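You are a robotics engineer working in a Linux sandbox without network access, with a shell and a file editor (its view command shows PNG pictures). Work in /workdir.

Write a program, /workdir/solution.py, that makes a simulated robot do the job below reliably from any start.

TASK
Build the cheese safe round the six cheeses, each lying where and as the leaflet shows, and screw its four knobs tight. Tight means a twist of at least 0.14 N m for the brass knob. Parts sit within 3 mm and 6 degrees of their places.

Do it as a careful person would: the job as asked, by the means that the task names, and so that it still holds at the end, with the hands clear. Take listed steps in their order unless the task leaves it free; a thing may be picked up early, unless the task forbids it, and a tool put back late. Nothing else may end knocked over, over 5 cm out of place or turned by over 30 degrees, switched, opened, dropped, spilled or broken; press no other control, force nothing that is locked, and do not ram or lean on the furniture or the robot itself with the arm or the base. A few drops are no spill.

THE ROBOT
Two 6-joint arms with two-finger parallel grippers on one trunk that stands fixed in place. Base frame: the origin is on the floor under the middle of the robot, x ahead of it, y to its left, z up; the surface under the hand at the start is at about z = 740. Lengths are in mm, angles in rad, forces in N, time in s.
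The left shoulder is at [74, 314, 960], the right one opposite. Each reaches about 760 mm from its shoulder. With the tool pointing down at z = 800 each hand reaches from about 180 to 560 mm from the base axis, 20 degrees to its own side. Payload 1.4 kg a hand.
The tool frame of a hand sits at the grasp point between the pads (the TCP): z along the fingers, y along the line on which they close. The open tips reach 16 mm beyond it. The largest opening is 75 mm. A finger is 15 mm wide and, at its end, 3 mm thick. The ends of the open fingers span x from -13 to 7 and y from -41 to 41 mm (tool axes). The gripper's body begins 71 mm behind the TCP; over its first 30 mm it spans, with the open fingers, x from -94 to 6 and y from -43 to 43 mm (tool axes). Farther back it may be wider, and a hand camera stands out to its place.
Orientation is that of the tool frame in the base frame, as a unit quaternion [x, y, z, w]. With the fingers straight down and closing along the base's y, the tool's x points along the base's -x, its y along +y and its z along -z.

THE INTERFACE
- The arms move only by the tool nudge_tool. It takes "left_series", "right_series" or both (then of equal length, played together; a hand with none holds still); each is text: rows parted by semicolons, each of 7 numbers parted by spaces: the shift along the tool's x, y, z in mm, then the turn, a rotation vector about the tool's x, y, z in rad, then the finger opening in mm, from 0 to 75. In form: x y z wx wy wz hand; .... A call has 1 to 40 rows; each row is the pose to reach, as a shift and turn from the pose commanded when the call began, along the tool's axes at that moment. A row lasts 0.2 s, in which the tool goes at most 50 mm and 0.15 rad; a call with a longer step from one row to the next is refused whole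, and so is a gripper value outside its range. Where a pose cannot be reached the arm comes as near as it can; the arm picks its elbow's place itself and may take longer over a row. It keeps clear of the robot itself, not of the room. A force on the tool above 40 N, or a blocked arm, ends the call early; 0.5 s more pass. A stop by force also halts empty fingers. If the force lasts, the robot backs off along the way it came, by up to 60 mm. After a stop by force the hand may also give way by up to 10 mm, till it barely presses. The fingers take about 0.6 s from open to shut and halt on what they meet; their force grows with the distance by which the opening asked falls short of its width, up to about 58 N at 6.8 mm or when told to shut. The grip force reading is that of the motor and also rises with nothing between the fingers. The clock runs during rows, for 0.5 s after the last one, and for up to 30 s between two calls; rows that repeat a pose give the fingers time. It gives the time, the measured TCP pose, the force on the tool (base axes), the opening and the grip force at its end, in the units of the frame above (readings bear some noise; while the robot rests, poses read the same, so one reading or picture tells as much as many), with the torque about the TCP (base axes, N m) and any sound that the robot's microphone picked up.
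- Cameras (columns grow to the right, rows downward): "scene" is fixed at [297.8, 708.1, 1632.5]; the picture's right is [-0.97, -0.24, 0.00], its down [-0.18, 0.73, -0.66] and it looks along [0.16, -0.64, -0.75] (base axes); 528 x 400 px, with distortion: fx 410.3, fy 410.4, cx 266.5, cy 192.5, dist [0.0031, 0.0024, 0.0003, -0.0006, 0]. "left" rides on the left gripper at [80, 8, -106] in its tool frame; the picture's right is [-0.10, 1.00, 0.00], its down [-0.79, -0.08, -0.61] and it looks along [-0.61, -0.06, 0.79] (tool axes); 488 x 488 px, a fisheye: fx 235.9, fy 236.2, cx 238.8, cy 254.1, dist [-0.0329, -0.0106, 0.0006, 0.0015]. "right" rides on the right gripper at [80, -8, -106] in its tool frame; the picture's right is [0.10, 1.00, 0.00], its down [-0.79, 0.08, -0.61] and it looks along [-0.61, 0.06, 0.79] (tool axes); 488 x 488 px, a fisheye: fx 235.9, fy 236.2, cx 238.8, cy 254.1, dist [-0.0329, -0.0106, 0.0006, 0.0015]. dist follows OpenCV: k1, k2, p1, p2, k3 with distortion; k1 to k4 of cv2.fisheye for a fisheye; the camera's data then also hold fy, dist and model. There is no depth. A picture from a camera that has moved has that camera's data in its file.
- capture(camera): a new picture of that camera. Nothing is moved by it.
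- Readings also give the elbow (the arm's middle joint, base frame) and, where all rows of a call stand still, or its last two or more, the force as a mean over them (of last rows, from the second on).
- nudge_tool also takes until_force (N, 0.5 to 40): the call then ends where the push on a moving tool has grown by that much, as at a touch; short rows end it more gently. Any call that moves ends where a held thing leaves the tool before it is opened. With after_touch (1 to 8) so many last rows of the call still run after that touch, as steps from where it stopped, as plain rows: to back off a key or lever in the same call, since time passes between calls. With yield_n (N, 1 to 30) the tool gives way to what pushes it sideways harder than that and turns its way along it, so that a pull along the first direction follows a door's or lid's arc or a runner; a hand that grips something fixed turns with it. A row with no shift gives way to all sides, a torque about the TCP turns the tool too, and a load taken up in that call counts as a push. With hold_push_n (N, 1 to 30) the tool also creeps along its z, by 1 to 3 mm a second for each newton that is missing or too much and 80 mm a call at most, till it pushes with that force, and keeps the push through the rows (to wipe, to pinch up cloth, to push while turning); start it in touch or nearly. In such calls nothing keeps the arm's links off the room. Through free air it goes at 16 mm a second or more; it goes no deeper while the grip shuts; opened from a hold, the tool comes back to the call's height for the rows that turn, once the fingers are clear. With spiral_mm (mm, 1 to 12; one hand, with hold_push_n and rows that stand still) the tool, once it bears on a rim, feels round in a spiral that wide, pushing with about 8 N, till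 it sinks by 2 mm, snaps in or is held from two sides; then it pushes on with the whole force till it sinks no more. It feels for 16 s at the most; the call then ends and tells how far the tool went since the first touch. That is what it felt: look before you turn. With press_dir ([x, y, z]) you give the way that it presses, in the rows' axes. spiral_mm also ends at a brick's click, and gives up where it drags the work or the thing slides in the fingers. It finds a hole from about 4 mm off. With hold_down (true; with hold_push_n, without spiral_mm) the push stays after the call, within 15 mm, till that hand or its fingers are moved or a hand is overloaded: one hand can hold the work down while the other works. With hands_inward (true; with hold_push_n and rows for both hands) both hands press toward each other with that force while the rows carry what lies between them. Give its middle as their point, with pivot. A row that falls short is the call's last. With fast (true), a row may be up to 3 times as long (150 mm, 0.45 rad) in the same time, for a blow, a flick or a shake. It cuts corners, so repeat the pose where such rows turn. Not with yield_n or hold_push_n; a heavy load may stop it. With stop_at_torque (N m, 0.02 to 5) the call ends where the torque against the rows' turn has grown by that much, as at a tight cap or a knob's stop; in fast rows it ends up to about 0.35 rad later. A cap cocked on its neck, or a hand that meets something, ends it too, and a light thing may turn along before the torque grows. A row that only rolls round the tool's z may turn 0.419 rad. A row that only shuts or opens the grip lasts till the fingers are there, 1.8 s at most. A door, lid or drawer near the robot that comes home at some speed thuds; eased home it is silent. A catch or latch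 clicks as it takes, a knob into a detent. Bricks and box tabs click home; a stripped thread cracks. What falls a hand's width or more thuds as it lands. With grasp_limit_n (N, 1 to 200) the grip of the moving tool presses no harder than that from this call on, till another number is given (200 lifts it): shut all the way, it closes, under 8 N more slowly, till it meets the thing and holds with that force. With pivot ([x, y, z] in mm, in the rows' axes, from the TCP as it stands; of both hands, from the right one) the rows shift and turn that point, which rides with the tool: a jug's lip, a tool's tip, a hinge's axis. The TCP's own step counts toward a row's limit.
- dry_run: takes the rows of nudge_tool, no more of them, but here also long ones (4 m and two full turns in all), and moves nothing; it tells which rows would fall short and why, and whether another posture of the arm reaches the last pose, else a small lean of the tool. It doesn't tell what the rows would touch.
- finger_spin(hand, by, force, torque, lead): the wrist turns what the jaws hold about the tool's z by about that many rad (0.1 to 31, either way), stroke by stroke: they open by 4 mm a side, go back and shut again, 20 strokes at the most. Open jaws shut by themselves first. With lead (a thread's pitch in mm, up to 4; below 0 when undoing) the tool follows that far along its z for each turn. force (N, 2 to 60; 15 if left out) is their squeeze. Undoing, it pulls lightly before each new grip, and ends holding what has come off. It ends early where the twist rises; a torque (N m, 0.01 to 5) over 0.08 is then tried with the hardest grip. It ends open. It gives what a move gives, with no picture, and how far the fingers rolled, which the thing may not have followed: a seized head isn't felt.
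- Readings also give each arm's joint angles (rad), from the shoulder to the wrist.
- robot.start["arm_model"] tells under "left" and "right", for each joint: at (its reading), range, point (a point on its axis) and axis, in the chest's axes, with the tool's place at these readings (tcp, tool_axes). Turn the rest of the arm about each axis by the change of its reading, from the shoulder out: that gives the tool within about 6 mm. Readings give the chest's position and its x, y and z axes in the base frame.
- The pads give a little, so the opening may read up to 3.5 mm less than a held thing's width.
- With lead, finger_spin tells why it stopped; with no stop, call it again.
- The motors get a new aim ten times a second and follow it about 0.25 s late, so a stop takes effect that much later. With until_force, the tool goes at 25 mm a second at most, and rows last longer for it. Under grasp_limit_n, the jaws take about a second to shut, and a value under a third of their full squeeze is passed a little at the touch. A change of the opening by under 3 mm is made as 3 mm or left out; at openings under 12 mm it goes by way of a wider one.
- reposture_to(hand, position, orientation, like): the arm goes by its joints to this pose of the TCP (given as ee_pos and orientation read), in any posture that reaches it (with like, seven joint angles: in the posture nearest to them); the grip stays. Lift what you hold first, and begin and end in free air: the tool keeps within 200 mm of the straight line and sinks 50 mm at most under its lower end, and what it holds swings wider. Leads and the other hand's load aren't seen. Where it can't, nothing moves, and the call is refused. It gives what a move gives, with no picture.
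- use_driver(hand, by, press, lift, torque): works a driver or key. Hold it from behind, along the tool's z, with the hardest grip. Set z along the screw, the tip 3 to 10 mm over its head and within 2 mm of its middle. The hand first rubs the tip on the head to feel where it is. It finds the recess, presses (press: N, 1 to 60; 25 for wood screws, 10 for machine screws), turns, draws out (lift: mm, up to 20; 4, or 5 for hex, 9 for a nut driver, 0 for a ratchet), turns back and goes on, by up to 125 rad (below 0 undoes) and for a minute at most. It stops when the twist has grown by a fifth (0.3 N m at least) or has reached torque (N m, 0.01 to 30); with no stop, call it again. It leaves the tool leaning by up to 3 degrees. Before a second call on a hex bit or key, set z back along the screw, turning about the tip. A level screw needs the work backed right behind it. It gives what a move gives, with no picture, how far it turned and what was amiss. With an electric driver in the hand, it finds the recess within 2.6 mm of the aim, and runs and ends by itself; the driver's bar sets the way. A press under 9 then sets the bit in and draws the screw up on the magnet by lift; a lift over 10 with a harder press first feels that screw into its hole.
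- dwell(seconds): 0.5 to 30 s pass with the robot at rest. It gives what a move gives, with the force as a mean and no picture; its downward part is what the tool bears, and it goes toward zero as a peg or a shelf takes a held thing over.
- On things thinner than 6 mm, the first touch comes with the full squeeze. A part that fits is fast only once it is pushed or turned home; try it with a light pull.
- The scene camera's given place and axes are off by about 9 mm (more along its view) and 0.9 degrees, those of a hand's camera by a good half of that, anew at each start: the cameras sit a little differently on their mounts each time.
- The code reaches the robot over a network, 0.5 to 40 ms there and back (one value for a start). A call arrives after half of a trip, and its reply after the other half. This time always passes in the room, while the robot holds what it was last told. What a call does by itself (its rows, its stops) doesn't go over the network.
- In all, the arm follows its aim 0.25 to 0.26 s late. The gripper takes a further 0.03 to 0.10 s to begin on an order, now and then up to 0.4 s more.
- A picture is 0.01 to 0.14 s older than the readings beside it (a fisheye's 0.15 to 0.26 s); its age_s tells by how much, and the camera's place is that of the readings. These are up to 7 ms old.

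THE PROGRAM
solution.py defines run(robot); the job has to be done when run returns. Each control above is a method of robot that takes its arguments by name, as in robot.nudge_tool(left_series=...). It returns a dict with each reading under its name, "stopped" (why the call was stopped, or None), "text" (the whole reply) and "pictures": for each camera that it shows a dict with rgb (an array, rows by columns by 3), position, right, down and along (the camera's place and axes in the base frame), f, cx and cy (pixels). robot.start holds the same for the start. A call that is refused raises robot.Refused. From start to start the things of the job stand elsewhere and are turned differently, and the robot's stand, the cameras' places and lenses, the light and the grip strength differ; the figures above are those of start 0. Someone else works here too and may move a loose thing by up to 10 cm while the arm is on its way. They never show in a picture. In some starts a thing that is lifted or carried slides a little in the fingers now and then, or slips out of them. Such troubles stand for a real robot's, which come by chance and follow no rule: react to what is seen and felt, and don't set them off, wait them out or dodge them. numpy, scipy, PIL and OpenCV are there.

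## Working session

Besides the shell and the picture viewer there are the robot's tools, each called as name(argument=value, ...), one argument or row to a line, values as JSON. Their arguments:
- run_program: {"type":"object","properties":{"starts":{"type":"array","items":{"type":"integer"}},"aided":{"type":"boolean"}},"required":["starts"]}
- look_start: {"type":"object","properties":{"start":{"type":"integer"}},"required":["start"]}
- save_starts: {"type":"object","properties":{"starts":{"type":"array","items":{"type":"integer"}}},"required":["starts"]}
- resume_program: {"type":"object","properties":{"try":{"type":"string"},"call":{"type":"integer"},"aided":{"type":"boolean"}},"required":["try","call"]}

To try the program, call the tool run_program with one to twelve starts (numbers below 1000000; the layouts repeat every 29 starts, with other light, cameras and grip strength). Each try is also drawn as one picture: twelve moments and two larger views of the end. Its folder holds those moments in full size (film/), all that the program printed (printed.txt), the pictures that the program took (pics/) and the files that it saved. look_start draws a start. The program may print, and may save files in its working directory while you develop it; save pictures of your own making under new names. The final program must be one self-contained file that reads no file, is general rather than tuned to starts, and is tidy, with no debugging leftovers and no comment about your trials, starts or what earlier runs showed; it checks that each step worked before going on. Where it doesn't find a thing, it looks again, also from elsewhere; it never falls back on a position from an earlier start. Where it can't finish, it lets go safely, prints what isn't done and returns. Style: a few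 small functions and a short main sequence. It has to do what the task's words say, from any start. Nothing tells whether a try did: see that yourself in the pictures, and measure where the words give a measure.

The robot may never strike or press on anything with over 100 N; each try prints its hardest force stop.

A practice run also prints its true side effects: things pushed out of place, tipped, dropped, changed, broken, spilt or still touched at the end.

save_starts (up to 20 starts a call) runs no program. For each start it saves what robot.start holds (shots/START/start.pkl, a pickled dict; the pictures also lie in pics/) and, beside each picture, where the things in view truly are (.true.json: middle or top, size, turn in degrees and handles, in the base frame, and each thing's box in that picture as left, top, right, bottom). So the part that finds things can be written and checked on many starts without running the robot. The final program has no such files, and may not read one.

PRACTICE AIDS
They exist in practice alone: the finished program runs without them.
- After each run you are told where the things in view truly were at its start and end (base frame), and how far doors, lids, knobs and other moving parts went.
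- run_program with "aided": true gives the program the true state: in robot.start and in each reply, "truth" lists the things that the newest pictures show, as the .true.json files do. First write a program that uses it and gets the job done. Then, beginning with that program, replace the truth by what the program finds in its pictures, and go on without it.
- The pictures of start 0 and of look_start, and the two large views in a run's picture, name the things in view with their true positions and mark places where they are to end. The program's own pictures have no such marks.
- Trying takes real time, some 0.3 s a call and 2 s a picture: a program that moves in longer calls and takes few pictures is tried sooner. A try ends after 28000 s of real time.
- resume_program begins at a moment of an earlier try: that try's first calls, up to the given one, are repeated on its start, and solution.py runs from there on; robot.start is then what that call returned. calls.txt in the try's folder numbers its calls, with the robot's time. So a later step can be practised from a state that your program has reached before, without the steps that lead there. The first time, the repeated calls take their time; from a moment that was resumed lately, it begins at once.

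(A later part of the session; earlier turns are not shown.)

```bash
cd /workdir; cat src/h_main.py
```

```text
# ---------------------------------------------------------------- bringing the base and the panels within reach

def least_sum(cost):
    """For costs by thing and place, the least total and the thing that it gives to each place."""
    orders = np.array(list(itertools.permutations(range(len(cost)))))
    totals = cost[orders, np.arange(len(cost))].sum(1)
    return totals.min(0), orders[totals.argmin(0)]


def building_cost(job, kind, sites):
    """For each site of the base, what it would cost to bring the things of a kind to their places."""
    grasps, cost = GRASPS[kind], 60.0
    for arm in job.arms:
        take = np.array([grasps.taking(arm, thing.pose()) for thing in job.all(kind)])
        leave = np.array([grasps.leaving(arm, sites[:, None] @ alike(kind, place)[:, None, None]).min(0)
                          for place in PLACES[kind]])
        cost = np.minimum(cost, (np.minimum(take, DETOUR + 2 * grasps.cost)[:, None, None] + leave).min(-1))
    return least_sum(cost)[0]


def site_cost(job, sites, short=8.0):
    """How hard the safe would be to build at each site, also if the base stopped a little short of it."""
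    farther = shifted(sites, short * EX)
    cost = sum(np.maximum(building_cost(job, kind, sites), building_cost(job, kind, farther)) for kind in PANELS)
    for place in PLACES["knob"]:
        cost += np.min([600 / np.maximum(stroke_angles(arm, sites @ place).max(-1), 10) for arm in job.arms], 0)
    return cost + building_cost(job, "post", sites)


def room_for(job, *movers):
    """How far each cell of the grid lies from the things on the table that stay where they are."""
    return distances(~covered([t for t in job.on_table() if t not in movers]))


def in_the_way(room, thing, goals):
    """Whether a thing would come too near to another as it slides to each goal."""
    ways = np.array([[between(thing.pose(), goal, t) for t in np.linspace(0.15, 1, 7)] for goal in goals])
    return least_distance(room, thing, ways).min(1) < np.clip(least_distance(room, thing, thing.pose()) - 3, 2, 9)


def choose_site(job, gain):
    """Where on the table the safe is easiest to build; the base's present pose, unless another is clearly better."""
    base, start, room = job.base, job.base.pose(), room_for(job, job.base, *job.all(*SMALL))
    sites = np.array([flat(x, y, TABLE, turn * DEG) for x in range(330, 560, 14) for y in range(-220, 130, 18)
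                      for turn in np.arange(-90, 91, 15) + 15 * round(yaw_of(start) / DEG / 15)])
    spare = np.minimum(distances(job.table) - 5, room - 15)
    sites = np.array([start, *sites[in_parts(lambda part: least_distance(spare, base, part), sites) > 0]])
    cost = in_parts(lambda part: site_cost(job, part) + 100 * in_the_way(room, base, part), sites)
    cost += [gain + np.dot(gap(start, site), (0.01, 3)) for site in sites]
    cost[:1] = site_cost(job, sites[:1], 0)
    cost += 60 / np.maximum(least_distance(room, base, sites), 1)
    note("site", brief(start), cost[0], "->", brief(sites[cost.argmin()]), cost.min(), len(sites))
    return sites[cost.argmin()]


def pinch_wall(job, arm, thing, wall):
    """Sinks one finger into a socket or slot, and pinches the wall beside it."""
    hover(job, arm, thing, wall)
    arm.line(shifted(thing.pose() @ wall.pick, 15 * EZ))
    observe(arm, *thing.with_riders())
    arm.settle(shifted(thing.pose() @ wall.pick, 12 * EZ), 0.5, 4)
    arm.nudge(-14.5 * EZ, step=3)
    note("  in socket", *arm.miss(thing.pose() @ wall.pick), arm.lag())
    if arm.miss(thing.pose() @ wall.pick)[0][2] < -4:
        arm.blocked.append(arm.pose())
        raise Trouble("a finger missed its hole in the " + thing.kind)
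    for force in (6, 18, 60 if thing is job.base else 25):
        arm.grip(force)
    note("  grip", arm.width, arm.lag())
    if not -4 < arm.width - wall.width < 7:
        arm.blocked.append(arm.pose())
        raise Trouble("the fingers missed the wall of the " + thing.kind)


def haul(holds, start, goal, drag):
    """Moves the hands on a thing in stages; they make up for how far the pull bends them, and bear down a little."""
    ways = {arm: unit(((goal - start) @ hold)[:3, 3] * (1, 1, 0)) for arm, hold in holds.items()}
    pulls = dict.fromkeys(holds, drag)
    for part in (*np.linspace(0, 1, int(max(gap(start, goal) / np.r_[35, 0.12])) + 2)[1:], 1, 1):
        tools = {arm: between(start, goal, part) @ hold for arm, hold in holds.items()}
        aims = {arm: arm.aim_for(T, pulls[arm] * ways[arm] - 5 * EZ) for arm, T in tools.items()}
        play({arm: [between(arm.aim, aim, t) for t in eased(6)] for arm, aim in aims.items()})
        pulls = {arm: np.clip(pulls[arm] + 0.25 * arm.miss(T)[0] @ ways[arm], 0, 3 * drag) for arm, T in tools.items()}
        note("  hauled", part, *[(round(pulls[arm], 1), *arm.miss(between(start, goal, part) @ hold), arm.reply[arm.hand + "_wrist_force"], arm.width) for arm, hold in holds.items()])
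    play({arm: [between(arm.aim, arm.aim_for(pose(arm.pose()[:3, 3], (goal @ hold)[:3, :3])), t) for t in eased(4)]
          for arm, hold in holds.items()})


def slide(job, thing, walls, goal):
    """Slides a thing over the table, as far toward a goal as the hands keep their pinch on its walls."""
    for arm, wall in walls.items():
        pinch_wall(job, arm, thing, wall)
    holds, sigma = {arm: inv(thing.pose()) @ arm.pose() for arm in walls}, lying(4, 2)
    try:
        haul(holds, thing.pose(), goal, 6.0 if thing is job.base else 1.5)
    except Trouble as trouble:
        print("The %s stopped short: %s" % (thing.kind, trouble))
        sigma = lying(10, 5)
    poses = [arm.pose() @ inv(holds[arm]) for arm in [arm for arm in holds if arm.width > 8] or holds]
    T = between(poses[0], poses[-1], 0.5)
    thing.put(None, flat(*T[:2, 3], TABLE, yaw_of(T)), sigma)
    for arm, wall in walls.items():
        arm.open(max(wall.width, arm.width) + 6)
    for arm in walls:
        arm.line(retreat(arm, shifted(arm.pose(), 10 * EZ), 40))
    if min([observe(arm, *thing.with_riders()) for arm in walls]) < 0.4:
        thing.lose()
    note("  slid to", brief(thing.pose()), brief(goal), brief(T))


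def plan_pull(job, site):
    """A wall for each hand, and the pose up to which they can pull the base toward its site."""
    grasps, terrain = GRASPS["base"], job.terrain(job.base, *job.all(*SMALL))
    way = np.array([between(job.base.pose(), site, t) for t in np.linspace(0, 1, 6)])
    tools = way[:, None] @ grasps.pick
    left, right = (np.maximum.accumulate(awkwardness(arm, tools, 22, 12, terrain) + grasps.cost) for arm in job.arms)
    for k in range(len(way) - 1, 0, -1):
        cost = left[k][:, None] + right[k]
        for pair in zip(*np.unravel_index(np.argsort(cost, None)[:np.isfinite(cost).sum()], cost.shape)):
            balls = [np.array([arm_balls(arm, arm.joints_for(tools[n, g])) for n in (0, k)]) for arm, g in zip(job.arms, pair)]
            if np.linalg.norm(balls[0][:, None] - balls[1][:, :, None], axis=3).min() > 125:
                note("PULL", k, pair, cost[pair])
                return dict(zip(job.arms, map(grasps.only, pair))), way[k]
    return plan_tow(job, site, terrain)


def plan_tow(job, site, terrain):
    """A short pull by one hand, which can only draw the base toward the socket that it holds."""
    grasps, start = GRASPS["base"], job.base.pose()
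    goals = np.array([start @ pose(45 * unit(apply(tool, 12 * EZ) * (1, 1, 0))) for tool in grasps.pick])
    cost = np.array([sum(awkwardness(arm, T @ grasps.pick, 22, 12, terrain) for T in (start, goals)) for arm in job.arms])
    cost += grasps.cost + np.linalg.norm((goals - site)[:, :2, 3], axis=1) / 5
    cost[:, in_the_way(room_for(job, job.base, *job.all(*SMALL)), job.base, goals)] = np.inf
    k, g = np.unravel_index(cost.argmin(), cost.shape)
    if np.isinf(cost[k, g]):
        raise Trouble("the base is out of reach")
    note("PULL tow", k, g, cost[k, g])
    return {job.arms[k]: grasps.only(g)}, goals[g]


def lanes(job, thing, walls, goals):
    """What a sliding thing and the hands on it sweep, with a margin; and the part of that which they draw near to."""
    way = np.array([between(A, B, t) for A, B in zip([thing.pose(), *goals], goals) for t in np.linspace(0, 1, 10)])
    swept = np.any([covered([thing], T) for T in way], 0)
    hands = placed(hand_cloud(22), way[:10, None] @ [wall.pick for wall in walls.values()]).reshape(-1, 3)
    swept[cells(hands[hands[:, 2] < TABLE + 52])] = True
    near = distances(~swept)
    return near < 24, near < np.minimum(15, distances(~covered([thing])) - 3)


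def taking_cost(job, thing, *without, built=False):
    terrain, grasps = job.terrain(thing, *without, built=built), grasps_for(thing)
    return min(grasps.taking(arm, thing.pose(), terrain).min() for arm in job.arms)


def can_take(job, thing, *without):
    return np.isfinite(taking_cost(job, thing, *without))


def make_room(job, thing):
    """Sets neighbours of a thing aside, if they leave the hands no way to it."""
    def far(other):
        return other.shape.distance(apply(inv(other.pose()), thing.pose()[None, :3, 3]))[0]
    near = sorted((t for t in job.all(*PLACES) if t is not thing and t.parent is not job.base), key=far)[:5]
    for blockers in itertools.chain(*(itertools.combinations(near, n) for n in range(5))):
        if can_take(job, thing, *blockers):
            for other in sorted(blockers, key=lambda t: t.pose()[0, 3]):
                if other.parent is job.rack:
                    turn_rack(job, other)
                set_aside(job, other, goals_of(job, other.kind), np.linalg.norm(GRID - thing.pose()[:2, 3], axis=2) < 200)
            return


def clear_away(job, thing, lane, way):
    if thing.parent is None and (covered([thing]) & way).any():
        make_room(job, thing)
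        set_aside(job, thing, goals_of(job, thing.kind), lane)


def keep_in_reach(job, thing):
    """Sets a small thing aside if the safe would stand in the hands' way to it."""
    now, later = (taking_cost(job, thing, job.base, *job.all(*SMALL), built=built) for built in (False, True))
    if later > now + 5:
        make_room(job, thing)
        lane = np.any([covered([job.base], between(job.base.pose(), job.site, t)) for t in (0, 0.5, 1)], 0)
        set_aside(job, thing, goals_of(job, thing.kind), distances(~lane) < 40)


def clear_and_slide(job, thing, small, walls, *goals):
    """Clears the small things from the way through all the goals, and slides a thing to the first."""
    for other in sorted(small, key=lambda t: t.pose()[0, 3]):
        persist(job, clear_away, other, *lanes(job, thing, walls, goals))
    checkpoint(job, "cleared")
    for arm in job.arms:
        job.park(arm)
    slide(job, thing, walls, goals[0])


def pull_base(job, gain):
    """Pulls the base toward where the arms reach all round it; tells whether it was there already."""
    job.site = choose_site(job, gain)
    for thing in job.all(*SMALL):
        persist(job, keep_in_reach, thing)
    if gap(job.site, job.base.pose())[0] == 0:
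        return True
    clear_and_slide(job, job.base, job.all(*SMALL), *plan_pull(job, job.site), job.site)
    return False


def rack_places(job, wanted, room):
    """Poses for the rack, its present one first, and how ill each suits its panels and the table's tidiness."""
    rack, start = job.rack, job.rack.pose()
    shifts = np.vstack([(0, 0), *(disc(far, n=12) for far in (16, 34, 56, 80))])
    poses = np.array([start] + [shifted(job.rack_home @ flat(0, 0, 0, turn * DEG), (x, y, 0))
                                for x, y in shifts for turn in range(-60, 61, 10)])
    astray = np.array([max(gap(job.rack_home, T) / np.r_[42, 25 * DEG]) for T in poses])
    cost = 4.0 * (astray > 1) if wanted else 50 * (astray > 1) + 3 * astray
    cost[1:] += [3 + np.dot(gap(start, T), (0.02, 2)) for T in poses[1:]] + 100 * in_the_way(room, rack, poses[1:])
    for panel in job.all(*PANELS):
        if panel.parent is rack:
            take = GRASPS[panel.kind].taking(job.left, poses @ panel.local())
            cost += np.minimum(take.min(1), 50 if panel is wanted else 5)
    return poses, cost


def turn_rack(job, wanted=None):
    """Slides the rack if a panel is hard to take, or, with none wanted, back near its first place; tells if it did."""
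    if wanted and GRASPS[wanted.kind].taking(job.left, wanted.pose()).min() < 4:
        return False
    rack, small = job.rack, [t for t in job.all(*SMALL) if t.parent is None and can_take(job, t)]
    poses, cost = rack_places(job, wanted, room_for(job, rack, *small))
    panels, around = job.terrain(rack, *small), job.terrain(*rack.with_riders(), *small)
    walls, best = GRASPS[rack.kind], Move(cost[0], None, None, None)
    entries = [walls.taking(arm, poses[0], panels) for arm in job.arms]
    for k, (arm, entry) in itertools.product(np.argsort(cost), zip(job.arms, entries)):
        usable = np.flatnonzero(cost[k] + 0.3 * entry < best.cost)
        if len(usable):
            way = np.array([[between(poses[0], poses[k], t)] for t in (0.25, 0.5, 0.75, 1)])
            total = cost[k] + 0.3 * (entry[usable] + walls.only(usable).leaving(arm, way, around, 15).max(0))
            if total.min() < best.cost:
                best = Move(total.min(), arm, walls.only(usable[total.argmin()]), poses[k])
    note("RACK", cost[0], best.cost, *([brief(inv(job.rack_home) @ best.goal)[[0, 1, 5]].round(), best.arm.hand[0], round(best.grasp.pick[0, 3]), round(np.arcsin(best.grasp.pick[2, 1]) / DEG)] if best.arm else []))
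    if best.arm:
        clear_and_slide(job, rack, small, {best.arm: best.grasp}, best.goal)
    return bool(best.arm)


# ---------------------------------------------------------------- building

DEPTH = {"post": TENON, "short": POST_HEIGHT, "long": POST_HEIGHT, "roof": STUD, "knob": STUD - ROOF_THICK - THREAD}
PLAY = {"post": spread(0.8, 0.8, 0.3, 0.6, 0.6, 2), "short": spread(1, 0.6, 0.3, 0.5, 0.2, 0.5),
        "long": spread(1, 0.6, 0.3, 0.5, 0.2, 0.4), "roof": lying(1, 0.5), "knob": spread(1, 1, 1, 1, 1, 0)}
LAYER = dict(zip(PLACES, (0, 0, 0, 1, 2, 2, 2, 3, 3, 3, 3, 3)))
PROBES = [(0, 0), (0, 0)] + [r * np.array([np.cos(a), np.sin(a)]) for r, n in ((1.3, 6), (2.6, 10))
                             for a in np.arange(n) * 2 * np.pi / n]


def guides_of(job, kind, local):
    """The posts along which a part slides to its place."""
    reach = {"post": 0, "knob": 20, "roof": 150}.get(kind, 110)
    return [p for p in job.all("post") if p.parent is job.base and np.linalg.norm((p.local() - local)[:2, 3]) < reach]


def mouth(job, local, guides):
    """A place on the base, shifted and turned as the tops of the guiding posts lean."""
    if not guides:
        return job.base.pose() @ local
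    tops = np.array([apply(post.local(), POST_HEIGHT * EZ)[:2] for post in guides])
    there, here = tops @ (1, 1j), (np.sign(tops) * CORNERS[2]) @ (1, 1j)
    turn = np.angle(np.sum((there - there.mean()) * np.conj(here - here.mean())))
    shift = there.mean() - here.mean() * np.exp(1j * turn)
    return job.base.pose() @ flat(shift.real, shift.imag, 0, turn) @ local


def waiting_place(arm, goal):
    """A place over a goal from which the camera sees it, and where the held part can't meet the shelf or a stud."""
    kind, behind = arm.held.kind, unit(holding(arm, goal)[:3, 0] * (1, 1, 0))
    asides = {"post": [(-15, -15, 0), (-20, -3, 0), (-3, -20, 0)] @ goal[:3, :3].T, "knob": [0 * EZ],
              "roof": [80 * behind, 40 * behind, 0 * EZ]}.get(kind, [18 * goal[:3, 1], -18 * goal[:3, 1]])
    places = np.array([shifted(goal, aside + (DEPTH[kind] + 16) * EZ) for aside in asides])
    return places[np.minimum(arm.reach(places @ inv(arm.held.local())), 0.06 if kind == "roof" else 0.3).argmax()]


def feel_stud(job, knob, top):
    """Learns from a knob's resting on its stud how far from the camera it is held, which pictures tell poorly."""
    knob.loosen(spread(0.3, 0, 1.5, 0, 0, 0))
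    foot = knob.pose()[:3, 3]
    job.belief.learn(np.r_[EZ, np.cross(foot, EZ)] @ (knob.jacobian() - job.base.jacobian()), top - foot[2], 0.25)


def peck(arm, rim):
    """Lowers the tool in small steps, steering it till the held part is at the rim; ends once that bears or is in."""
    for _ in range(7):
        shift = arm.miss(rim)[0]
        arm.nudge(0.6 * shift * (1, 1, 0) * (shift[2] < -0.3) - 2 * EZ)
        sunk = arm.miss(rim)[0][2]
        note("     step", -arm.miss(rim)[0], arm.lag())
        if sunk > 4.6 or arm.lag()[2] < -4.5 and sunk < shift[2] + 0.8:
            return


def enter(job, arm, local):
    """Feels the held part into the mouth of its socket, grooves or holes, with a look at each try."""
    thing, depth, guides = arm.held, DEPTH[arm.held.kind], guides_of(job, arm.held.kind, local)
    job.go(arm, holding(arm, waiting_place(arm, mouth(job, local, guides))))
    for post in guides:
        post.loosen(0.5 * PLAY["post"])
    check_hold(job, arm, job.base, local)
    note("  over", brief(inv(mouth(job, local, guides)) @ thing.pose()))
    if thing is job.roof or thing.kind in PANELS:
        arm.line(holding(arm, mouth(job, local, guides), depth + 14))
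    arm.nudge(*arm.miss(holding(arm, mouth(job, local, guides), depth + 4)), step=8)
    check_hold(job, arm, job.base, local)
    for x, y in PROBES:
        rim = holding(arm, shifted(mouth(job, local, guides), (x, y, 0)), depth)
        arm.settle(shifted(rim, 3 * EZ), 0.5)
        note("  try", x, y, brief(inv(mouth(job, local, guides)) @ thing.pose()))
        peck(arm, rim)
        lag = arm.lag()
        check_hold(job, arm, job.base, local)
        note("   ->", brief(inv(mouth(job, local, guides)) @ thing.pose()), lag)
        if (thing.pose() - job.base.pose() @ local)[2, 3] < depth - 3.8:
            return
        if thing.kind == "knob" and lag[2] < -4.5:
            feel_stud(job, thing, (job.base.pose() @ local)[2, 3] + depth)
        arm.nudge((rim - arm.commanded())[2, 3] * EZ + 6 * EZ)
    raise Trouble("the %s won't go in" % thing.kind)


def plug(job, arm, local):
    """Puts the held part into its place and lowers it till it bears."""
    enter(job, arm, local)
    thing, goal = arm.held, job.base.pose() @ local
    for n in range(13):
        height = (thing.pose() - goal)[2, 3]
        if height > 10 and arm.lag()[2] > -5:
            arm.line(holding(arm, goal, max(height - (12 if n == 0 else 35), 4)), 7)
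            if n == 0 and thing.kind in PANELS:
                if check_hold(job, arm, job.base, local) < 0.45 or gap(thing.pose(), goal)[1] > 3 * DEG:
                    raise Trouble("a corner of the panel has missed its groove")
        elif height > -1.5 and arm.lag()[2] > (-2.5 if height < 2 else -7):
            arm.nudge(-2.5 * EZ)
    check_hold(job, arm, job.base, local)
    note("  home", brief(inv(goal) @ thing.pose()), arm.lag())
    if (thing.pose() - goal)[2, 3] > 3:
        raise Trouble("the %s sticks on its way down" % thing.kind)
    release(arm, job.base, local, PLAY[thing.kind])


def misfit(thing, place):
    """How far a thing on the base lies from a place, in mm; a turn of 5 degrees counts as 3 mm."""
    shift, turn = min((gap(thing.local(), T) for T in alike(thing.kind, place)), key=lambda miss: miss[1])
    return max(shift, 0.6 * turn / DEG * (TURNS.get(thing.kind) != 12))


def on_support(job, kind, place):
    """A place on the base; one on the shelf is shifted and turned as far as the shelf is."""
    errors = alike("shelf", job.shelf.local() @ inv(PLACES["shelf"][0]))
    return min(errors, key=lambda T: abs(yaw_of(T))) @ place if LAYER[kind] == 2 else place


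def left_to_do(job, kind):
    """The things of a kind that are not in a place, and the places that are not filled."""
    def sits(thing, place):
        return thing.parent is job.base and thing not in job.askew and misfit(thing, place) < 12
    return ([t for t in job.all(kind) if not any(sits(t, T) for T in PLACES[kind])],
            [T for T in PLACES[kind] if not any(sits(t, T) for t in job.all(kind))])


def next_move(job, kind):
    """Pairs the things of a kind with their places, and tells which to move first, where to and how."""
    things, places = left_to_do(job, kind)
    moves = [[plan_move(job, thing, alike(kind, job.base.pose() @ T)) for T in places] for thing in things]
    order = least_sum(np.minimum([[move.cost for move in row] for row in moves], DETOUR + 3))[1]

    def urgency(option):
        thing, place, move = option
        near, far = (np.linalg.norm(T[:2, 3] - (60, 300)) for T in (thing.pose(), job.base.pose() @ place))
        return (near if kind in PANELS else 1000 * (move.cost > DETOUR + 3) - far) - 2000 * (thing.parent is None)
    return min(((things[i], places[j], moves[i][j]) for j, i in enumerate(order)), key=urgency)


def install(job, kind):
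    """Brings one more thing of a kind to its place; by way of the table, if no grasp suits both ends."""
    thing, place, move = next_move(job, kind)
    if thing.parent is job.rack and turn_rack(job, thing):
        recover(job)
        move = move._replace(arm=None)
    if move.arm is None:
        make_room(job, thing)
        move = plan_move(job, thing, alike(kind, job.base.pose() @ place))
    for detours in range(2):
        if move.cost > (DETOUR + 3 if thing.parent is not job.base and not detours else 40):
            set_aside(job, thing, alike(kind, job.base.pose() @ place))
            move = plan_move(job, thing, alike(kind, job.base.pose() @ place))
    arm = pick(job, move, thing)
    local = min(alike(kind, place), key=lambda T: gap(job.base.pose() @ T, move.goal)[1])
    local = between(local, on_support(job, kind, local), 0.5)
    job.unchecked.add(thing)
    for attempt in range(2):
        try:
            return plug(job, arm, local) if kind in DEPTH else lay(job, arm, job.base, local)
        except Trouble as trouble:
            note("trouble", trouble)
            draw_back(job, arm)
            if attempt or job.missing():
                raise
            report(job, trouble)


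def inspect(job, things):
    """Measures from two sides where these loose things lie on the base, and notes those that lie askew."""
    for thing in things:
        thing.loosen(lying(0.8, 1.5))
    rest, matches = [t for t in job.base.with_riders() if t not in things], []
    for picture in view(job, apply(job.base.pose(), things[-1].local()[2, 3] * EZ), 2, 150):
        match_up(picture, *rest, *picture.arm.parts)
        matches.append([match_up(picture, thing, enough=0.45) for thing in things])
        snap(picture, job.base.with_riders())
    job.checks.update(things)
    for thing, match in zip(things, np.max(matches, 0)):
        place = PLACES[thing.kind][0]
        miss = max(misfit(thing, place), misfit(thing, on_support(job, thing.kind, place)))
        note("  inspected", thing.kind, brief(thing.local())[[0, 1, 5]], miss, match)
        if match < 0.3:
            thing.lose()
        elif miss > min(2.2 + 0.2 * job.checks[thing], 2.8):
            job.askew.add(thing)
        else:
            job.unchecked.discard(thing)


def advance(job):
    """Takes the next step of the leaflet, once the earlier ones are checked; tells whether all parts are in place."""
    kind = next((kind for kind in PLACES if left_to_do(job, kind)[0]), None)
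    loose = [t for t in job.all("shelf", *CHEESES) if t.parent is job.base and job.roof.parent is not job.base]
    open_to_view = [t for t in loose if LAYER[t.kind] or job.shelf not in loose]
    unchecked = [t for t in open_to_view if t in job.unchecked and LAYER[t.kind] < LAYER[kind]]
    on_top = [t for t in loose if LAYER[t.kind] > LAYER[kind]]
    if unchecked:
        inspect(job, unchecked)
    elif on_top:
        set_aside(job, on_top[-1], goals_of(job, on_top[-1].kind))
    elif kind:
        checkpoint(job, kind + "#")
        install(job, kind)
    return kind is None


# ---------------------------------------------------------------- the knobs

STROKES = np.array([[pinch((0, 0, 13 - THREAD), yaw, tilt) for yaw in range(360, -360, -10)]
                    for tilt in range(-20, 41, 10)])
TIGHT = 0.2  # N m, with a margin over the 0.14 asked for


def can_turn(arm, tools):
    return np.minimum(arm.reach(tools), arm.reach(above(tools, 30)) + 0.05) > 0.1


def stroke_angles(arm, places):
    """For each tilt of the hand, the longest stroke round a knob in degrees, less a little for the tilt."""
    free, run, longest = can_turn(arm, places[..., None, None, :, :] @ STROKES), 0, 0
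    for k in range(free.shape[-1]):
        run = (run + 10) * free[..., k]
        longest = np.maximum(longest, run)
    return np.minimum(longest - 10, 220) - np.abs(np.arange(-20, 41, 10))


def plan_stroke(job, place):
    """The arm and the run of tool poses that turn a knob farthest in one stroke."""
    arm = max(job.arms, key=lambda arm: stroke_angles(arm, place).max())
    tools = place @ STROKES[stroke_angles(arm, place).argmax()]
    stops = np.flatnonzero(np.r_[True, ~can_turn(arm, tools), True])
    k = np.diff(stops).argmax()
    if stops[k + 1] - stops[k] < 6:
        raise Trouble("a knob is out of reach")
    return arm, tools[stops[k]:stops[k + 1] - 1]


def wrench(arm, path):
    """Turns the knob on slowly with a full grip, and tells the twist that it bears."""
    arm.grip(55)
    play({arm: [fk(arm.side, q) for q in np.linspace(path[0], path[1], 4)]})
    twists = []
    for k in (1, 2, 3):
        arm.follow(path[k:k + 2], 0.5)
        twists.append(arm.reply[arm.hand + "_moment"][2])
    return twists


def screw(job, knob):
    """Screws a knob down stroke by stroke till it is tight; the pads slip before the thread could strip."""
    seat = min(PLACES["knob"], key=lambda T: gap(T, knob.local())[0])
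    arm, tools = plan_stroke(job, flat(*knob.pose()[:2, 3], (job.base.pose() @ seat)[2, 3]))
    note("SCREW", arm.hand, len(tools) * 10 - 10, np.arccos(-tools[0][2, 2]) / DEG)
    job.make_way(arm)
    arm.opening, before = 33.0, knob.pose()
    for T in (tools[-1], tools[0]):
        job.go(arm, retreat(arm, T, 30))
        observe(arm, knob, *[t for t in job.base.with_riders() if t is not knob])
    path = np.array([arm.joints_for(T) for T in shifted(tools, (knob.pose() - before)[:3, 3] * (1, 1, 0))])
    arm.glide(fk(arm.side, path[0]))
    for stroke in range(int(3600 / (10 * len(path) - 10)) + 2):
        arm.grip(FORCE["knob"])
        if abs(arm.width - 21) > 3:
            raise Trouble("the fingers missed a knob")
        snug = arm.follow(path, 2, stop_at_torque=0.15)
        k = np.linalg.norm(path - arm.q, axis=1).argmin()
        note("  stroke", stroke, k, snug, arm.width, arm.reply[arm.hand + "_moment"][2], arm.lag())
        arm.open(33)
        arm.follow(np.vstack([ik(arm.side, arm.aim), path[k::-1]]), 2)
        if snug:
            twists = wrench(arm, path)
            note("  twists", twists, "after turns", (stroke * (len(path) - 1) + k) / 36)
            arm.open(33)
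            arm.follow(path[4::-1], 2)
            if np.mean(sorted(twists)[1:]) > TIGHT:
                knob.put(job.base, flat(*knob.local()[:2, 3], seat[2, 3] - THREAD), spread(1, 1, 3, 1, 1, 0))
                arm.line(retreat(arm, arm.pose(), 35))
                observe(arm, knob, job.roof)
                note("  knob at", brief(inv(seat) @ knob.local()))
                return job.tight.add(knob)
    raise Trouble("a knob doesn't come tight")


# ---------------------------------------------------------------- the job

def bring_base(job):
    job.rack_home = persist(job, lambda job: job.rack.pose())
    for gain in (4, 8, 8, 8, 12, 12, 20, 20):
        if persist(job, pull_base, gain):
            return


def build(job):
    for _ in range(60):
        if persist(job, advance):
            return
    raise Hopeless("some part won't sit in its place")


def finish(job):
    """Screws the knobs tight, and puts the panels' rack back if it had to be moved far."""
    checkpoint(job, "built")
    for knob in job.all("knob"):
        persist(job, screw, knob)
    if persist(job, turn_rack):
        persist(job, turn_rack)


def stand_clear(job):
    """Sets down what the hands hold and parks them."""
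    for arm in job.arms * 3:
        try:
            draw_back(job, arm)
            if arm.held:
                put_down(job, arm)
            job.park(arm)
        except (Trouble, arm.robot.Refused) as trouble:
            report(job, trouble)


def run(robot):
    job = Job(robot)
    try:
        survey(job)
        bring_base(job)
        build(job)
        finish(job)
    except (Hopeless, Trouble) as trouble:
        parts = [t.kind for kind in PLACES for t in left_to_do(job, kind)[0]]
        print("Not done: %s. Parts not in place: %s. Knobs not tight: %d." % (trouble, parts, 4 - len(job.tight)))
    if job.table is not None:
        stand_clear(job)
```

```bash
cd /workdir; cat src/g_job.py
```

```text
# ---------------------------------------------------------------- the work place

THREAD = 6.0  # how high a knob sits on its stud before it is turned
PLACES = {  # in the base's frame, in the leaflet's order
    "pyramid": [flat(0, 0, BASE_TOP)], "white": [flat(-52, 0, BASE_TOP)], "yellow": [flat(52, 0, BASE_TOP)],
    "shelf": [flat(0, 0, BASE_TOP)], "heart": [flat(-52, 0, BASE_TOP + SHELF_TOP)],
    "log": [flat(0, 0, BASE_TOP + SHELF_TOP)], "square": [flat(52, 0, BASE_TOP + SHELF_TOP)],
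    "post": [flat(*corner, BASE_TOP, k * np.pi / 2) for k, corner in enumerate(CORNERS)],
    "short": [flat(x, 0, BASE_TOP, np.pi / 2) for x in (-100, 100)], "long": [flat(0, y, BASE_TOP) for y in (-75, 75)],
    "roof": [flat(0, 0, BASE_TOP + POST_HEIGHT)],
    "knob": [flat(*corner, BASE_TOP + POST_HEIGHT + ROOF_THICK + THREAD) for corner in CORNERS]}


class Job:
    """The arms, the things, the room round them, and how far the work has come."""

    def __init__(self, robot):
        self.belief = Belief()
        self.arms = self.left, self.right = [Arm(robot, self.belief, hand) for hand in SIDE]
        kinds = ("base", "roof", "shelf", "post rack", "panel rack", *CHEESES) + ("knob", "post") * 4 + PANELS * 2
        self.things = self.belief.things = [Frame(self.belief, kind) for kind in kinds]
        self.base, self.roof, self.shelf, post_rack, self.rack = self.things[:5]
        for post, x in zip(self.all("post"), POST_SLOTS):
            post.put(post_rack, flat(x, 0, POST_RACK_TOP), spread(0.5, 0.5, 0.5, 0.7, 0.7, 2))
        for panel, y in zip(self.all("short") + self.all("long"), PANEL_SLOTS):
            panel.put(self.rack, flat(0, y, 6), spread(1, 0.5, 0.5, 1, 0.2, 0.3))
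        self.slots = {t: [(t.parent, t.local())] for t in self.things if t.parent}
        self.table = self.fixed = self.site = self.rack_home = None
        self.unchecked, self.checks, self.askew, self.tight = set(), Counter(), set(), set()

    def all(self, *kinds):
        return [t for t in self.things if t.kind in kinds]

    def on_table(self):
        return [t for t in self.things if t.known and t.parent is None]

    def standing(self):
        return [t for t in self.belief.bodies() if t.parent not in self.arms]

    def missing(self):
        return [t for t in self.things if not t.known]

    def fallen(self):
        """The parts that have come to lie on their sides or on something, the uppermost first."""
        return sorted((t for t in self.on_table() if t.kind in PLACES
                       and (t.tilt() > UPRIGHT or t.pose()[2, 3] + t.shape.low[2] > TABLE + 3)), key=lambda t: -t.top())

    def map_room(self, table):
        """Notes where the table is, and keeps the hands off the leaflet, the wall and the robot's shoulders."""
        x, y = np.moveaxis(GRID, 2, 0)
        tall = (~table & (x > np.percentile(x[table], 35))) | (np.hypot(x - 65, np.abs(y) - 300) < 66)
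        self.table = self.belief.table = table
        self.fixed = np.int16(np.kron(np.where(tall, 1100, TABLE), np.ones((int(CELL),) * 2)))

    def terrain(self, *without, built=False):
        """The room without some things; if asked, with the safe as it will stand once it is built."""
        bodies = [(t.shape, t.pose()) for t in self.standing() if t not in without]
        return Terrain(self.fixed, bodies + [(self.roof.shape, self.site @ PLACES["roof"][0])] * built)

    def go(self, arm, T):
        arm.follow(route(arm, T, self.terrain()))
        note("  LAG", arm.lag()) if np.linalg.norm(arm.lag()) > 7 else 0
        arm.check_lag()

    def park(self, arm):
        if gap(arm.pose(), parking(arm))[0] > 30:
            self.go(arm, parking(arm))

    def make_way(self, arm):
        self.park(self.right if arm is self.left else self.left)

    def catch_up(self):
        """Sets the arms' models back to the present after work on older pictures."""
        for arm in self.arms:
            arm.read(arm.reply)


def parking(arm):
    return pose((300, 500 * arm.side, 1010), tool_frame(0.5 * arm.side, 0.2))


# ---------------------------------------------------------------- looking

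VIEWS = (((420, 60, 1070), -9, 30, 0), ((400, 170, 1020), -50, 25, 10), ((340, 60, 990), 14, 8, -8),
         ((330, 330, 1010), 6, 10, 0), ((440, 380, 1010), -6, 32, 0), ((390, 430, 1000), -75, 15, 20))
SPOTS = [(x, y, TABLE) for x in (270, 480, 680) for y in (-100, 150, -350, 400)]


def sweep(arm, T):
    """Goes to a pose high over the table."""
    arm.follow(np.linspace(ik(arm.side, arm.aim), arm.joints_for(T), 20))


def overview(arm):
    for (x, y, z), yaw, tilt, lean in VIEWS:
        frame = tool_frame(yaw * arm.side * DEG, tilt * DEG, lean * arm.side * DEG)
        sweep(arm, pose((x, y * arm.side - 40, z), frame))
        yield arm.look()
    sweep(arm, parking(arm))


def calibrate(job, pictures):
    """Learns the errors of one arm and its camera from how its pictures show the fingers and the base."""
    parts = pictures[0].arm.parts
    best_fit(pictures[0].recall(), parts, 12, 0.8)
    for picture in pictures:
        find([job.base], [picture], 0.5, sigma=lying(30, 8))
        if job.base.known:
            return [best_fit(picture.recall(), parts + [job.base], 8) for picture in pictures]
    raise Hopeless("the base is nowhere to be seen")


def survey(job):
    """Photographs the table with both hands, calibrates them on the base, and finds the things."""
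    sweep(job.left, parking(job.left))
    right, left = list(overview(job.right)), list(overview(job.left))
    calibrate(job, right)
    calibrate(job, left)
    for picture in right:
        best_fit(picture.recall(), [job.base], 8)
    for least, *kinds in (0.5, "roof", "shelf"), (0.5, "post rack"), (0.5, "panel rack"), (0.62, *SMALL), (0.55, *SMALL):
        find([t for t in job.missing() if t.kind in kinds], right + left, least)
    job.map_room(Overhead(right + left).table_top(job.on_table()))
    job.site = job.base.pose()
    job.catch_up()
    note("MISSING", [t.kind for t in job.missing()])


def view(job, spot, count, far):
    """Moves the handier arm to look at a spot from several sides, and gives a picture from each."""
    tools = np.array([pose(spot, tool_frame(yaw * DEG, tilt * DEG)) @ pose((-24, 0, -far))
                      for yaw in range(0, 360, 20) for tilt in range(-15, 46, 15)])
    terrain, eyes = job.terrain(), tools[:, :3] @ (80, 0, -106, 1)
    slant = np.abs(np.linalg.norm(unit(eyes - spot)[:, :2], axis=1) - 0.5) + (eyes[:, 0] < TRUNK[1, 0] + 10)
    costs = {arm: awkwardness(arm, tools, 75, 0, terrain) + 2 * slant + 3 * bool(arm.held) for arm in job.arms}
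    arm, cost = min(costs.items(), key=lambda option: option[1].min())
    job.make_way(arm)
    for _ in range(count):
        if np.isfinite(cost.min()):
            job.go(arm, tools[cost.argmin()])
            cost += 2 * np.exp(-np.sum((eyes - eyes[cost.argmin()]) ** 2, 1) / 150 ** 2)
            yield arm.look()


def seats(job, thing):
    """Where a thing belongs, as pairs of what it stands in and its pose there."""
    options = job.slots.get(thing, []) + [(job.base, T) for T in PLACES.get(thing.kind, [])]
    return [(parent, T) for parent, T in options if parent.known]


def adopt(job, thing):
    """Notes what a found thing stands on, if it is upright on the table, in its slot or about in its place."""
    for parent, seat in seats(job, thing) + [(None, flat(*thing.pose()[:2, 3], TABLE - thing.shape.low[2]))]:
        T = inv(parent.pose()) @ thing.pose() if parent else thing.pose()
        x, y, z = apply(inv(seat), T[:3, 3])
        if thing.tilt() < UPRIGHT and abs(x) < (30 if thing.kind in PANELS else 10) and abs(y) < 10 and -10 < z < 4:
            return thing.put(parent, flat(*T[:2, 3], seat[2, 3], yaw_of(T)), lying(1, 1.5))


def look_for(job, thing, spot, close):
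    """Looks for a thing round a spot, from afar or from close by, and tells whether it was found."""
    def guesses(overhead, thing, count):
        former = [thing.pose()] * close + thing.trail + [parent.pose() @ T for parent, T in seats(job, thing)]
        far = np.where(job.table, np.linalg.norm(GRID - spot[:2], axis=2), np.inf)
        if thing.trail and thing.kind in PLACES:
            new = overhead.anywhere(thing, 4 if thing.kind == "knob" else 3, far < (60 if close else 280))
            if thing.kind in SMALL and not close and np.allclose(spot[:2], thing.trail[-1][:2, 3]):
                new += overhead.anywhere(thing, 90, (overhead.ground > TABLE) * np.exp(-(far / 85) ** 2))  # like on like
        else:
            new = overhead.standing(thing, count)
        return new + [Guess(T, spread(3, 3, 2, 3, 3, 4), 0.03) for T in former]
    pictures = []
    for picture in view(job, spot, 2 + close, 85 + np.ptp(thing.shape.box, axis=0).max() / 2 if close else 217):
        fit(picture, picture.arm.parts + [t for t in job.on_table() if t is not thing])
        pictures.append(picture)
    checkpoint(job, "look#")
    find([thing], pictures, 0.5 if close else 0.35, guesses)
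    snap(pictures[-1].recall(), [thing] * thing.known + pictures[-1].arm.parts) if pictures else 0
    job.catch_up()
    note("SEARCH", thing.kind, np.round(spot), "close" * close, *[brief(thing.pose()), thing.tilt() / DEG] * thing.known)
    return thing.known


def search(job, thing):
    """Looks for a missing thing: where it was last, and then all over the table."""
    last = [np.append(T[:2, 3], heights(job.standing())[cells(T[:3, 3])]) for T in thing.trail[::-1]]
    others = sorted(np.array(SPOTS), key=lambda spot: np.linalg.norm(spot - (last + SPOTS)[0]))
    for spot in last + others + last:
        if look_for(job, thing, spot, False) and look_for(job, thing, thing.middle(), True):
            return adopt(job, thing)
    raise Hopeless("the %s is nowhere to be seen" % thing.kind)


def match_up(picture, thing, *others, enough=0.68):
    """Fits things to a picture, allowing that the first has shifted; tells how well it and its riders matched."""
    arm, belief, group = picture.arm, thing.belief, thing.with_riders()
    loose = thing.parent if "rack" in str(getattr(thing.parent, "kind", "")) else thing
    sigma, jolts = lying(6, 4), np.random.default_rng(0).normal(size=(7, 6)) * np.c_[[0, 1, 1, 1, 2, 2, 2]]
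    if thing is arm.held:
        swing, sink = np.r_[0 * EY, EY], np.r_[-(arm.pose() @ PADS)[2, :3], 0 * EY]
        sigma = spread(4, 0.3, 4, 0.5, 5, 0.5)
        jolts = [k * swing for k in (0, 1.5, -1.5, 3, -3, 5, -5)] + [k * sink for k in (2, 4, 6)]
    mean, cov, results, hidden = belief.mean, belief.cov, [], edges_in_view(picture, group) < 15
    for jolt in (None, *jolts):
        belief.mean, belief.cov, start = mean, cov, 0 * mean
        if results:
            loose.loosen(sigma * np.maximum(1, np.abs(jolt)))
            belief.loosen(arm.slack, 2 * arm.SLACK * (thing is not arm.held))
            start[loose.index] = jolt * sigma
        scores = fit(picture, [thing, *others], 9 if results else 7, jolt=start)
        match = 0.5 if hidden else overall([scores[t] for t in group if t in scores])
        results.append((match - 0.08 * bool(results), belief.mean, belief.cov, len(results), scores))
        if hidden or max(result[0] for result in results) > min(enough, 1 if len(results) < 4 and not group[1:] else 0.52):
            break
    match, belief.mean, belief.cov, width, scores = max(results, key=lambda result: result[0])
    if match < 0.3:
        belief.mean, belief.cov = mean, cov
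    note("  see", arm.hand, "%.2f:" % match, *["%s %.2f/%d" % (t.kind, *v) for t, v in scores.items()], "WIDE%d %.2f" % (width, results[0][0]) if width else "", "HIDDEN" * bool(hidden))
    return match


def observe(arm, thing, *others):
    picture = arm.look()
    match = match_up(picture, thing, *others, *arm.parts)
    snap(picture, [thing, *others, *arm.parts])
    return match


def give_up_on(thing):
    thing.lose()
    raise Trouble("the %s is not where it should be" % thing.kind)


def glance(job, picture):
    """Notices if something nearby, which the picture should show well, has gone from its place."""
    belief, eye = job.belief, picture.arm.camera.pose()[:3, 3]
    for thing in job.on_table():
        group = thing.with_riders()
        if not thing.losses and np.linalg.norm(thing.middle() - eye) < 330 and edges_in_view(picture, group) > 25:
            saved = belief.mean, belief.cov
            thing.loosen(lying(2, 2))
            match = overall(fit(picture, group).values())
            belief.mean, belief.cov = saved
            note("  glance", thing.kind, match, edges_in_view(picture, group)) if match < 0.4 else 0
            if match < 0.2:
                give_up_on(thing)


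# ---------------------------------------------------------------- choosing how to move a thing

Move = namedtuple("Move", "cost arm grasp goal")
DETOUR = 9.0  # what it costs to set a thing down on the way and take it anew


def alike(kind, T):
    """All poses in which a thing looks the same as in this one."""
    n = TURNS.get(kind, 2)
    return np.array([T @ flat(0, 0, 0, 2 * np.pi * k / n) for k in range(n)])


def goals_of(job, kind):
    return np.concatenate([alike(kind, job.site @ place) for place in PLACES[kind]])


def plan_move(job, thing, goals, penalty=0.0, rise=None):
    """The easiest arm, grasp and goal by which to move a thing in one go."""
    terrain, grasps, best = job.terrain(thing), grasps_for(thing), Move(np.inf, None, None, None)
    for arm in job.arms:
        take = grasps.taking(arm, thing.pose(), terrain)
        usable = grasps.only(np.isfinite(take))
        before = take[np.isfinite(take)] + np.reshape(penalty, (-1, 1)) + np.zeros((len(goals), 1))
        bound = before + in_parts(lambda part: usable.leaving(arm, part[:, None], rise=rise), goals)
        for chunk in np.array_split(np.argsort(bound, None), bound.size // 100 + 1):
            k, g = np.unravel_index(chunk, bound.shape) if bound.size else ([], [])
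            if not len(k) or bound[k[0], g[0]] + 0.4 > best.cost or np.isinf(bound[k[0], g[0]]):
                break
            cost = before[k, g] + usable.only(g).leaving(arm, goals[k], terrain, rise)
            if cost.min() < best.cost:
                best = Move(cost.min(), arm, usable.only(g[cost.argmin()]), goals[k[cost.argmin()]])
    return best


def least_distance(distance, thing, poses):
    """The least value of a map under a thing, for each pose."""
    cloud = np.vstack([thing.shape.cloud * (k, k, 0) for k in (1, 0.5)])
    return distance[cells(placed(cloud[np.unique(cloud // 12, axis=0, return_index=True)[1]], poses))].min(-1)


def onward_cost(job, thing, stops, goals):
    """What it would cost to bring a thing from each of some places to one of its goals."""
    def cost(part):
        free = grasps.taking(arm, part) + leave
        best = np.argsort(free)[:, :4]
        return np.minimum(free.min(1) + 20, (grasps.only(best).taking(arm, part, later) + leave[best]).min(1))
    terrain, later, grasps, least = job.terrain(thing), job.terrain(thing, built=True), GRASPS[thing.kind], 60.0
    for arm in job.arms:
        leave = np.minimum(np.min([grasps.leaving(arm, goal, terrain) for goal in goals], 0), 30)
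        least = np.minimum(least, in_parts(cost, stops))
    return least


def stopovers(job, thing, goals, keep_free=False):
    """Free places on the table for a thing, and how ill each suits it on its way to one of its goals."""
    kind, spots, taken = thing.kind, GRID[::7, ::7], covered([t for t in job.on_table() if t is not thing]) | keep_free
    room = np.minimum(distances(job.table) - 5, distances(~taken))
    yaws = np.arange(0, 2 * np.pi / TURNS.get(kind, 2) - 0.1, np.pi / 6)
    stops = np.array([flat(x, y, TABLE - thing.shape.low[2], yaw)
                      for x, y in spots[(room[cells(spots)] > 25) & (spots[..., 0] < 640)] for yaw in yaws])
    stops = stops[in_parts(lambda part: least_distance(room, thing, part), stops) > (15 if kind in SMALL else 25)]
    stops = stops[np.argsort(np.linalg.norm((2 * stops - thing.pose() - goals[0])[:, :2, 3], axis=1))[:480 * len(yaws)]]
    stops = np.random.default_rng(0).permutation(stops)[:160 * len(yaws)]
    if not len(stops):
        raise Trouble("there is no room on the table for the " + kind)
    cost = onward_cost(job, thing, stops, goals) + 60 / np.clip(least_distance(room, thing, stops), 20, 60)
    cost += np.linalg.norm(stops[:, :2, 3] - goals[0, :2, 3], axis=1) / 300
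    stops = np.array([alike(kind, T) for T in stops])
    return stops.reshape(-1, 4, 4), np.repeat(cost, stops.shape[1])


def tipping_axis(T):
    """The axis of its own about which a thing in this pose has been tipped."""
    return unit(np.cross(T[2, :3], EZ)) if T[2, 2] > -0.96 else EY


def tipped(thing, stops, cost, axes, most):
    """The best places, also with the thing tipped about axes of its own: a hand may not turn far enough to right it."""
    best, angles = np.argsort(cost)[:480], np.arange(0, most, (12 if thing.kind in SMALL else 90) * DEG)
    rests = [inv(resting(thing.shape)) @ resting(thing.shape, rot(angle * axis)) for axis in axes for angle in angles]
    poses = np.concatenate([stops[best] @ rest for rest in rests])
    tilt = np.arccos(np.clip(poses[:, 2, 2], -1, 1))
    top_ahead = 1 + poses[:, 0, 2]  # what stays on its side is easiest to right with its top toward the robot
    return poses, np.tile(cost[best], len(rests)) + 12 * tilt + 10 * (tilt > 0.8) * top_ahead


# ---------------------------------------------------------------- taking and leaving

PADS = pose(10 * EZ, rot(-35 * DEG * EY))  # what a held thing turns about; z is the camera's line of sight


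def hover(job, arm, thing, grasp):
    """Brings the open fingers over a thing, and takes a close look at it."""
    root = thing if thing.parent in (None, job.base) else thing.parent
    arm.opening = grasp.width + 2 * FINGER_GAP
    for _ in range(3):
        before = thing.pose()
        job.go(arm, retreat(arm, before @ grasp.pick, max(35, thing.top() - (before @ grasp.pick)[2, 3] + 32)))
        root.loosen(lying(2, 2))
        if thing.kind in PANELS:
            thing.loosen(spread(1.5, 0.3, 0, 2, 0, 0))
        picture = arm.look()
        match = match_up(picture, thing, *[t for t in root.with_riders() if t is not thing], *arm.parts)
        snap(picture, root.with_riders() + arm.parts)
        if match < 0.36:
            give_up_on(min(root, thing, key=lambda t: t.losses))
        glance(job, picture)
        note("  moved", brief(inv(before) @ thing.pose()))
        if gap(before, thing.pose())[0] < 9:
            break


def pick(job, move, thing):
    """Takes a thing up, and looks how it lies in the hand."""
    if move.arm is None:
        raise Trouble("the %s is out of reach" % thing.kind)
    arm, grasp = move.arm, move.grasp
    note("PICK", thing.kind, move.cost, arm.hand, "tilt", np.arcsin(-(thing.pose() @ grasp.pick)[2, 0]) / DEG, "w", grasp.width, brief(thing.pose())[:2], thing.tilt() / DEG, "->", brief(move.goal), np.arccos(move.goal[2, 2] * .99999) / DEG, np.arcsin(-(move.goal @ grasp.pick)[2, 0]) / DEG)
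    job.make_way(arm)
    hover(job, arm, thing, grasp)
    before, racked = thing.pose(), thing.parent is job.rack
    arm.line(before @ grasp.pick)
    arm.settle(before @ grasp.pick)
    off = inv(arm.pose()) @ before @ grasp.pick
    note("  at grasp", brief(off), "lag", arm.lag())
    arm.grip(FORCE[thing.kind])
    note("  grip", arm.width, arm.reply[arm.hand + "_grip_force"], arm.lag())
    low = arm.pose()
    if not 0.6 * grasp.width - 2 < arm.width < grasp.width + 6:
        arm.blocked.append(low)
        give_up_on(thing)
    slip = twist(np.array([off[0, 3], 0, off[2, 3], 0, rotvec(off[:3, :3])[1], 0]))
    sigma = spread(1.2, 0.5, 0.25, 1, 1.5, 1) if thing.kind in SMALL else spread(1.5, 0.5, 1.5, 1, 2, 1)
    thing.put(arm, slip @ inv(grasp.held), sigma * (3 if thing.tilt() > UPRIGHT else 1), PADS).trail = [before]
    arm.held, arm.held_width = thing, arm.width
    job.askew.discard(thing)
    arm.line(shifted(low, LIFT.get(thing.kind, 8) * EZ), 6)
    arm.line(retreat(arm, shifted(low, LIFT.get(thing.kind, 8) * EZ), 25))
    if racked and observe(arm, *job.rack.with_riders()) < 0.45 and not arm.has_dropped():
        arm.line(low, 6)
        arm.held, arm.blocked = None, arm.blocked + [low]
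        thing.put(job.rack, inv(job.rack.pose()) @ before, spread(3, 0.5, 0.5, 1, 0.2, 0.3))
        raise Trouble("the rack came up with the panel")
    observe(arm, thing)
    note("  in hand", job.belief.mean[thing.index] / spread(1, 1, 1, 1, 1, 1), "lag", arm.lag(), arm.width, arm.reply[arm.hand + "_grip_force"])
    return arm


def holding(arm, goal, height=0.0):
    """The tool pose that holds the thing in the hand at some height over its goal."""
    return shifted(goal, height * EZ) @ inv(arm.held.local())


def check_hold(job, arm, parent, local):
    """Looks at the held thing, which may have slid in the fingers, and at the place where it is to be set."""
    thing, group = arm.held, parent.with_riders() if parent else []
    if arm.has_dropped():
        raise Trouble("the %s has slipped out of the fingers" % thing.kind)
    thing.loosen(spread(0.4, 0.1, 0.1 if thing.kind in SMALL else 0.4, 0.1, 0.4, 0.1))
    picture = arm.look()
    match = match_up(picture, thing, *arm.parts)
    if not parent:
        glance(job, picture)
    elif edges_in_view(picture, group) > 30 and match_up(picture, *group) < 0.25:
        snap(picture, [thing, *group, *arm.parts])
        give_up_on(parent)
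    snap(picture, [thing, *group, *arm.parts])
    if np.any(np.abs(job.belief.mean[thing.index]) > spread(4, 4, 4, 4, 4, 4)):
        tool = holding(arm, parent.pose() @ local if parent else local)
        if np.isinf(awkwardness(arm, tool[None], arm.width + 6, 10, job.terrain())[0]):
            raise Trouble("the %s has slid too far in the fingers" % thing.kind)
    return match


def release(arm, parent, local, sigma):
    """Lets go of a thing that has come to rest about at this pose, draws the hand back and looks at it."""
    thing, arm.held = arm.held, None
    thing.put(parent, local, sigma)
    arm.open(arm.width + (7 if parent else 14))
    arm.line(retreat(arm, arm.pose(), max(35, thing.top() - arm.pose()[2, 3] + 28)))
    if thing.tilt() > UPRIGHT:
        thing.lose()
    elif observe(arm, thing, *[t for t in (parent.with_riders() if parent else []) if t is not thing]) < 0.3:
        give_up_on(thing)
    note("  left at", brief(inv(local) @ thing.local()))


def lay(job, arm, parent, local):
    """Sets the held thing down on the table (no parent) or, with more care, on the base."""
    def goal():
        return parent.pose() @ local if parent else local
    thing, drift = arm.held, np.zeros(3)
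    job.go(arm, holding(arm, goal(), DROP.get(thing.kind, 35) + 12 if parent else 30))
    check_hold(job, arm, parent, local)
    arm.line(holding(arm, goal(), 5), 8)
    if parent:
        arm.settle(holding(arm, goal(), 4))
        check_hold(job, arm, parent, local)
    for allowed in (0.8, 1.1, np.inf):
        arm.settle(holding(arm, shifted(goal(), -0.5 * drift), 2.5), 0.5, 4)
        note("  over", brief(inv(goal()) @ thing.pose()))
        arm.nudge(-3.8 * EZ, step=2)
        drift = (thing.pose() - goal())[:3, 3] * (1, 1, 0)
        note("  down", brief(inv(goal()) @ thing.pose()), "lag", arm.lag(), "tool", brief(inv(goal()) @ arm.pose()))
        if not parent or np.linalg.norm(drift) < allowed:
            break
        arm.nudge(3.8 * EZ)
    T = inv(goal()) @ thing.pose()
    release(arm, parent, local @ flat(*T[:2, 3], 0, yaw_of(T)), lying(1.2, 2))


def set_aside(job, thing, goals, keep_free=False):
    """Moves a thing to a free spot on the table from which it can go on to one of its goals; rights it if it fell."""
    stops, cost = stopovers(job, thing, goals, keep_free)
    if thing.tilt() > UPRIGHT:
        most = thing.tilt() + (0.1 if thing.kind in SMALL else 0.8)
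        stops, cost = tipped(thing, stops, cost, [tipping_axis(thing.pose())], most)
    move = plan_move(job, thing, stops, cost, 30)
    lay(job, pick(job, move, thing), None, move.goal)


def put_down(job, arm):
    """Frees a hand by setting what it holds on the table."""
    thing, hold = arm.held, inv(arm.held.local())
    axes = [hold[:3, 1], -hold[:3, 1], tipping_axis(thing.trail[-1])]
    stops, cost = tipped(thing, *stopovers(job, thing, goals_of(job, thing.kind)), axes, 3.1)
    near = np.argsort(cost + awkwardness(arm, stops @ hold, 0, 30))[:400]
    cost = cost[near] + awkwardness(arm, stops[near] @ hold, arm.width + 14, 30, job.terrain())
    if np.isinf(cost.min()):
        raise Trouble("there is no place to set down the " + thing.kind)
    note("PUT DOWN", thing.kind, brief(stops[near[cost.argmin()]]))
    job.make_way(arm)
    lay(job, arm, None, stops[near[cost.argmin()]])


# ---------------------------------------------------------------- getting over troubles

def draw_back(job, arm):
    """Takes a hand up into free air, and notes whether it still holds its thing."""
    if arm.held and not arm.has_dropped():
        arm.grip(FORCE[arm.held.kind])
    if arm.has_dropped():
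        arm.held.lose(-arm.overrun)
        arm.held = None
    if not arm.held and arm.opening == 0:
        arm.open(arm.width + 10)
    terrain, cloud = job.terrain(), hand_cloud(arm.width)
    if arm.held:
        cloud = np.vstack([cloud, apply(arm.held.local(), arm.held.shape.cloud)])
    tools = np.array([shifted(arm.pose(), h * EZ) if arm.held else above(arm.pose(), h) for h in range(0, 141, 10)])
    clear = (terrain.clearance(placed(cloud, tools), 8) > 2) | (arm.reach(tools) < 0.03)
    if clear.argmax() or np.linalg.norm(arm.lag()) > 8:
        arm.line(tools[max(clear.argmax(), 1)], 6)


def recover(job):
    """Finds what is lost, frees the hands, and sets what has fallen upright on the table."""
    for _ in range(12):
        if job.missing():
            search(job, job.missing()[0])
        elif job.left.held or job.right.held:
            put_down(job, job.left if job.left.held else job.right)
        elif job.fallen():
            thing = job.fallen()[0]
            make_room(job, thing)
            set_aside(job, thing, goals_of(job, thing.kind))
        else:
            return
    raise Hopeless("a fallen part can't be set upright")


def report(job, trouble):
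    """Tells of a trouble, after which all that lies loose on the base has to be checked again."""
    print("Trouble:", trouble)
    job.unchecked.update(job.all("shelf", *CHEESES))


def persist(job, step, *args):
    """Carries out a step; after a trouble, puts things right and tries anew."""
    for attempt in range(8):
        try:
            for arm in job.arms if attempt else ():
                draw_back(job, arm)
            recover(job)
            return step(job, *args)
        except (Trouble, job.left.robot.Refused) as trouble:
            note("TROUBLE", trouble)
            report(job, trouble)
    raise Hopeless("a step failed time and again")
```

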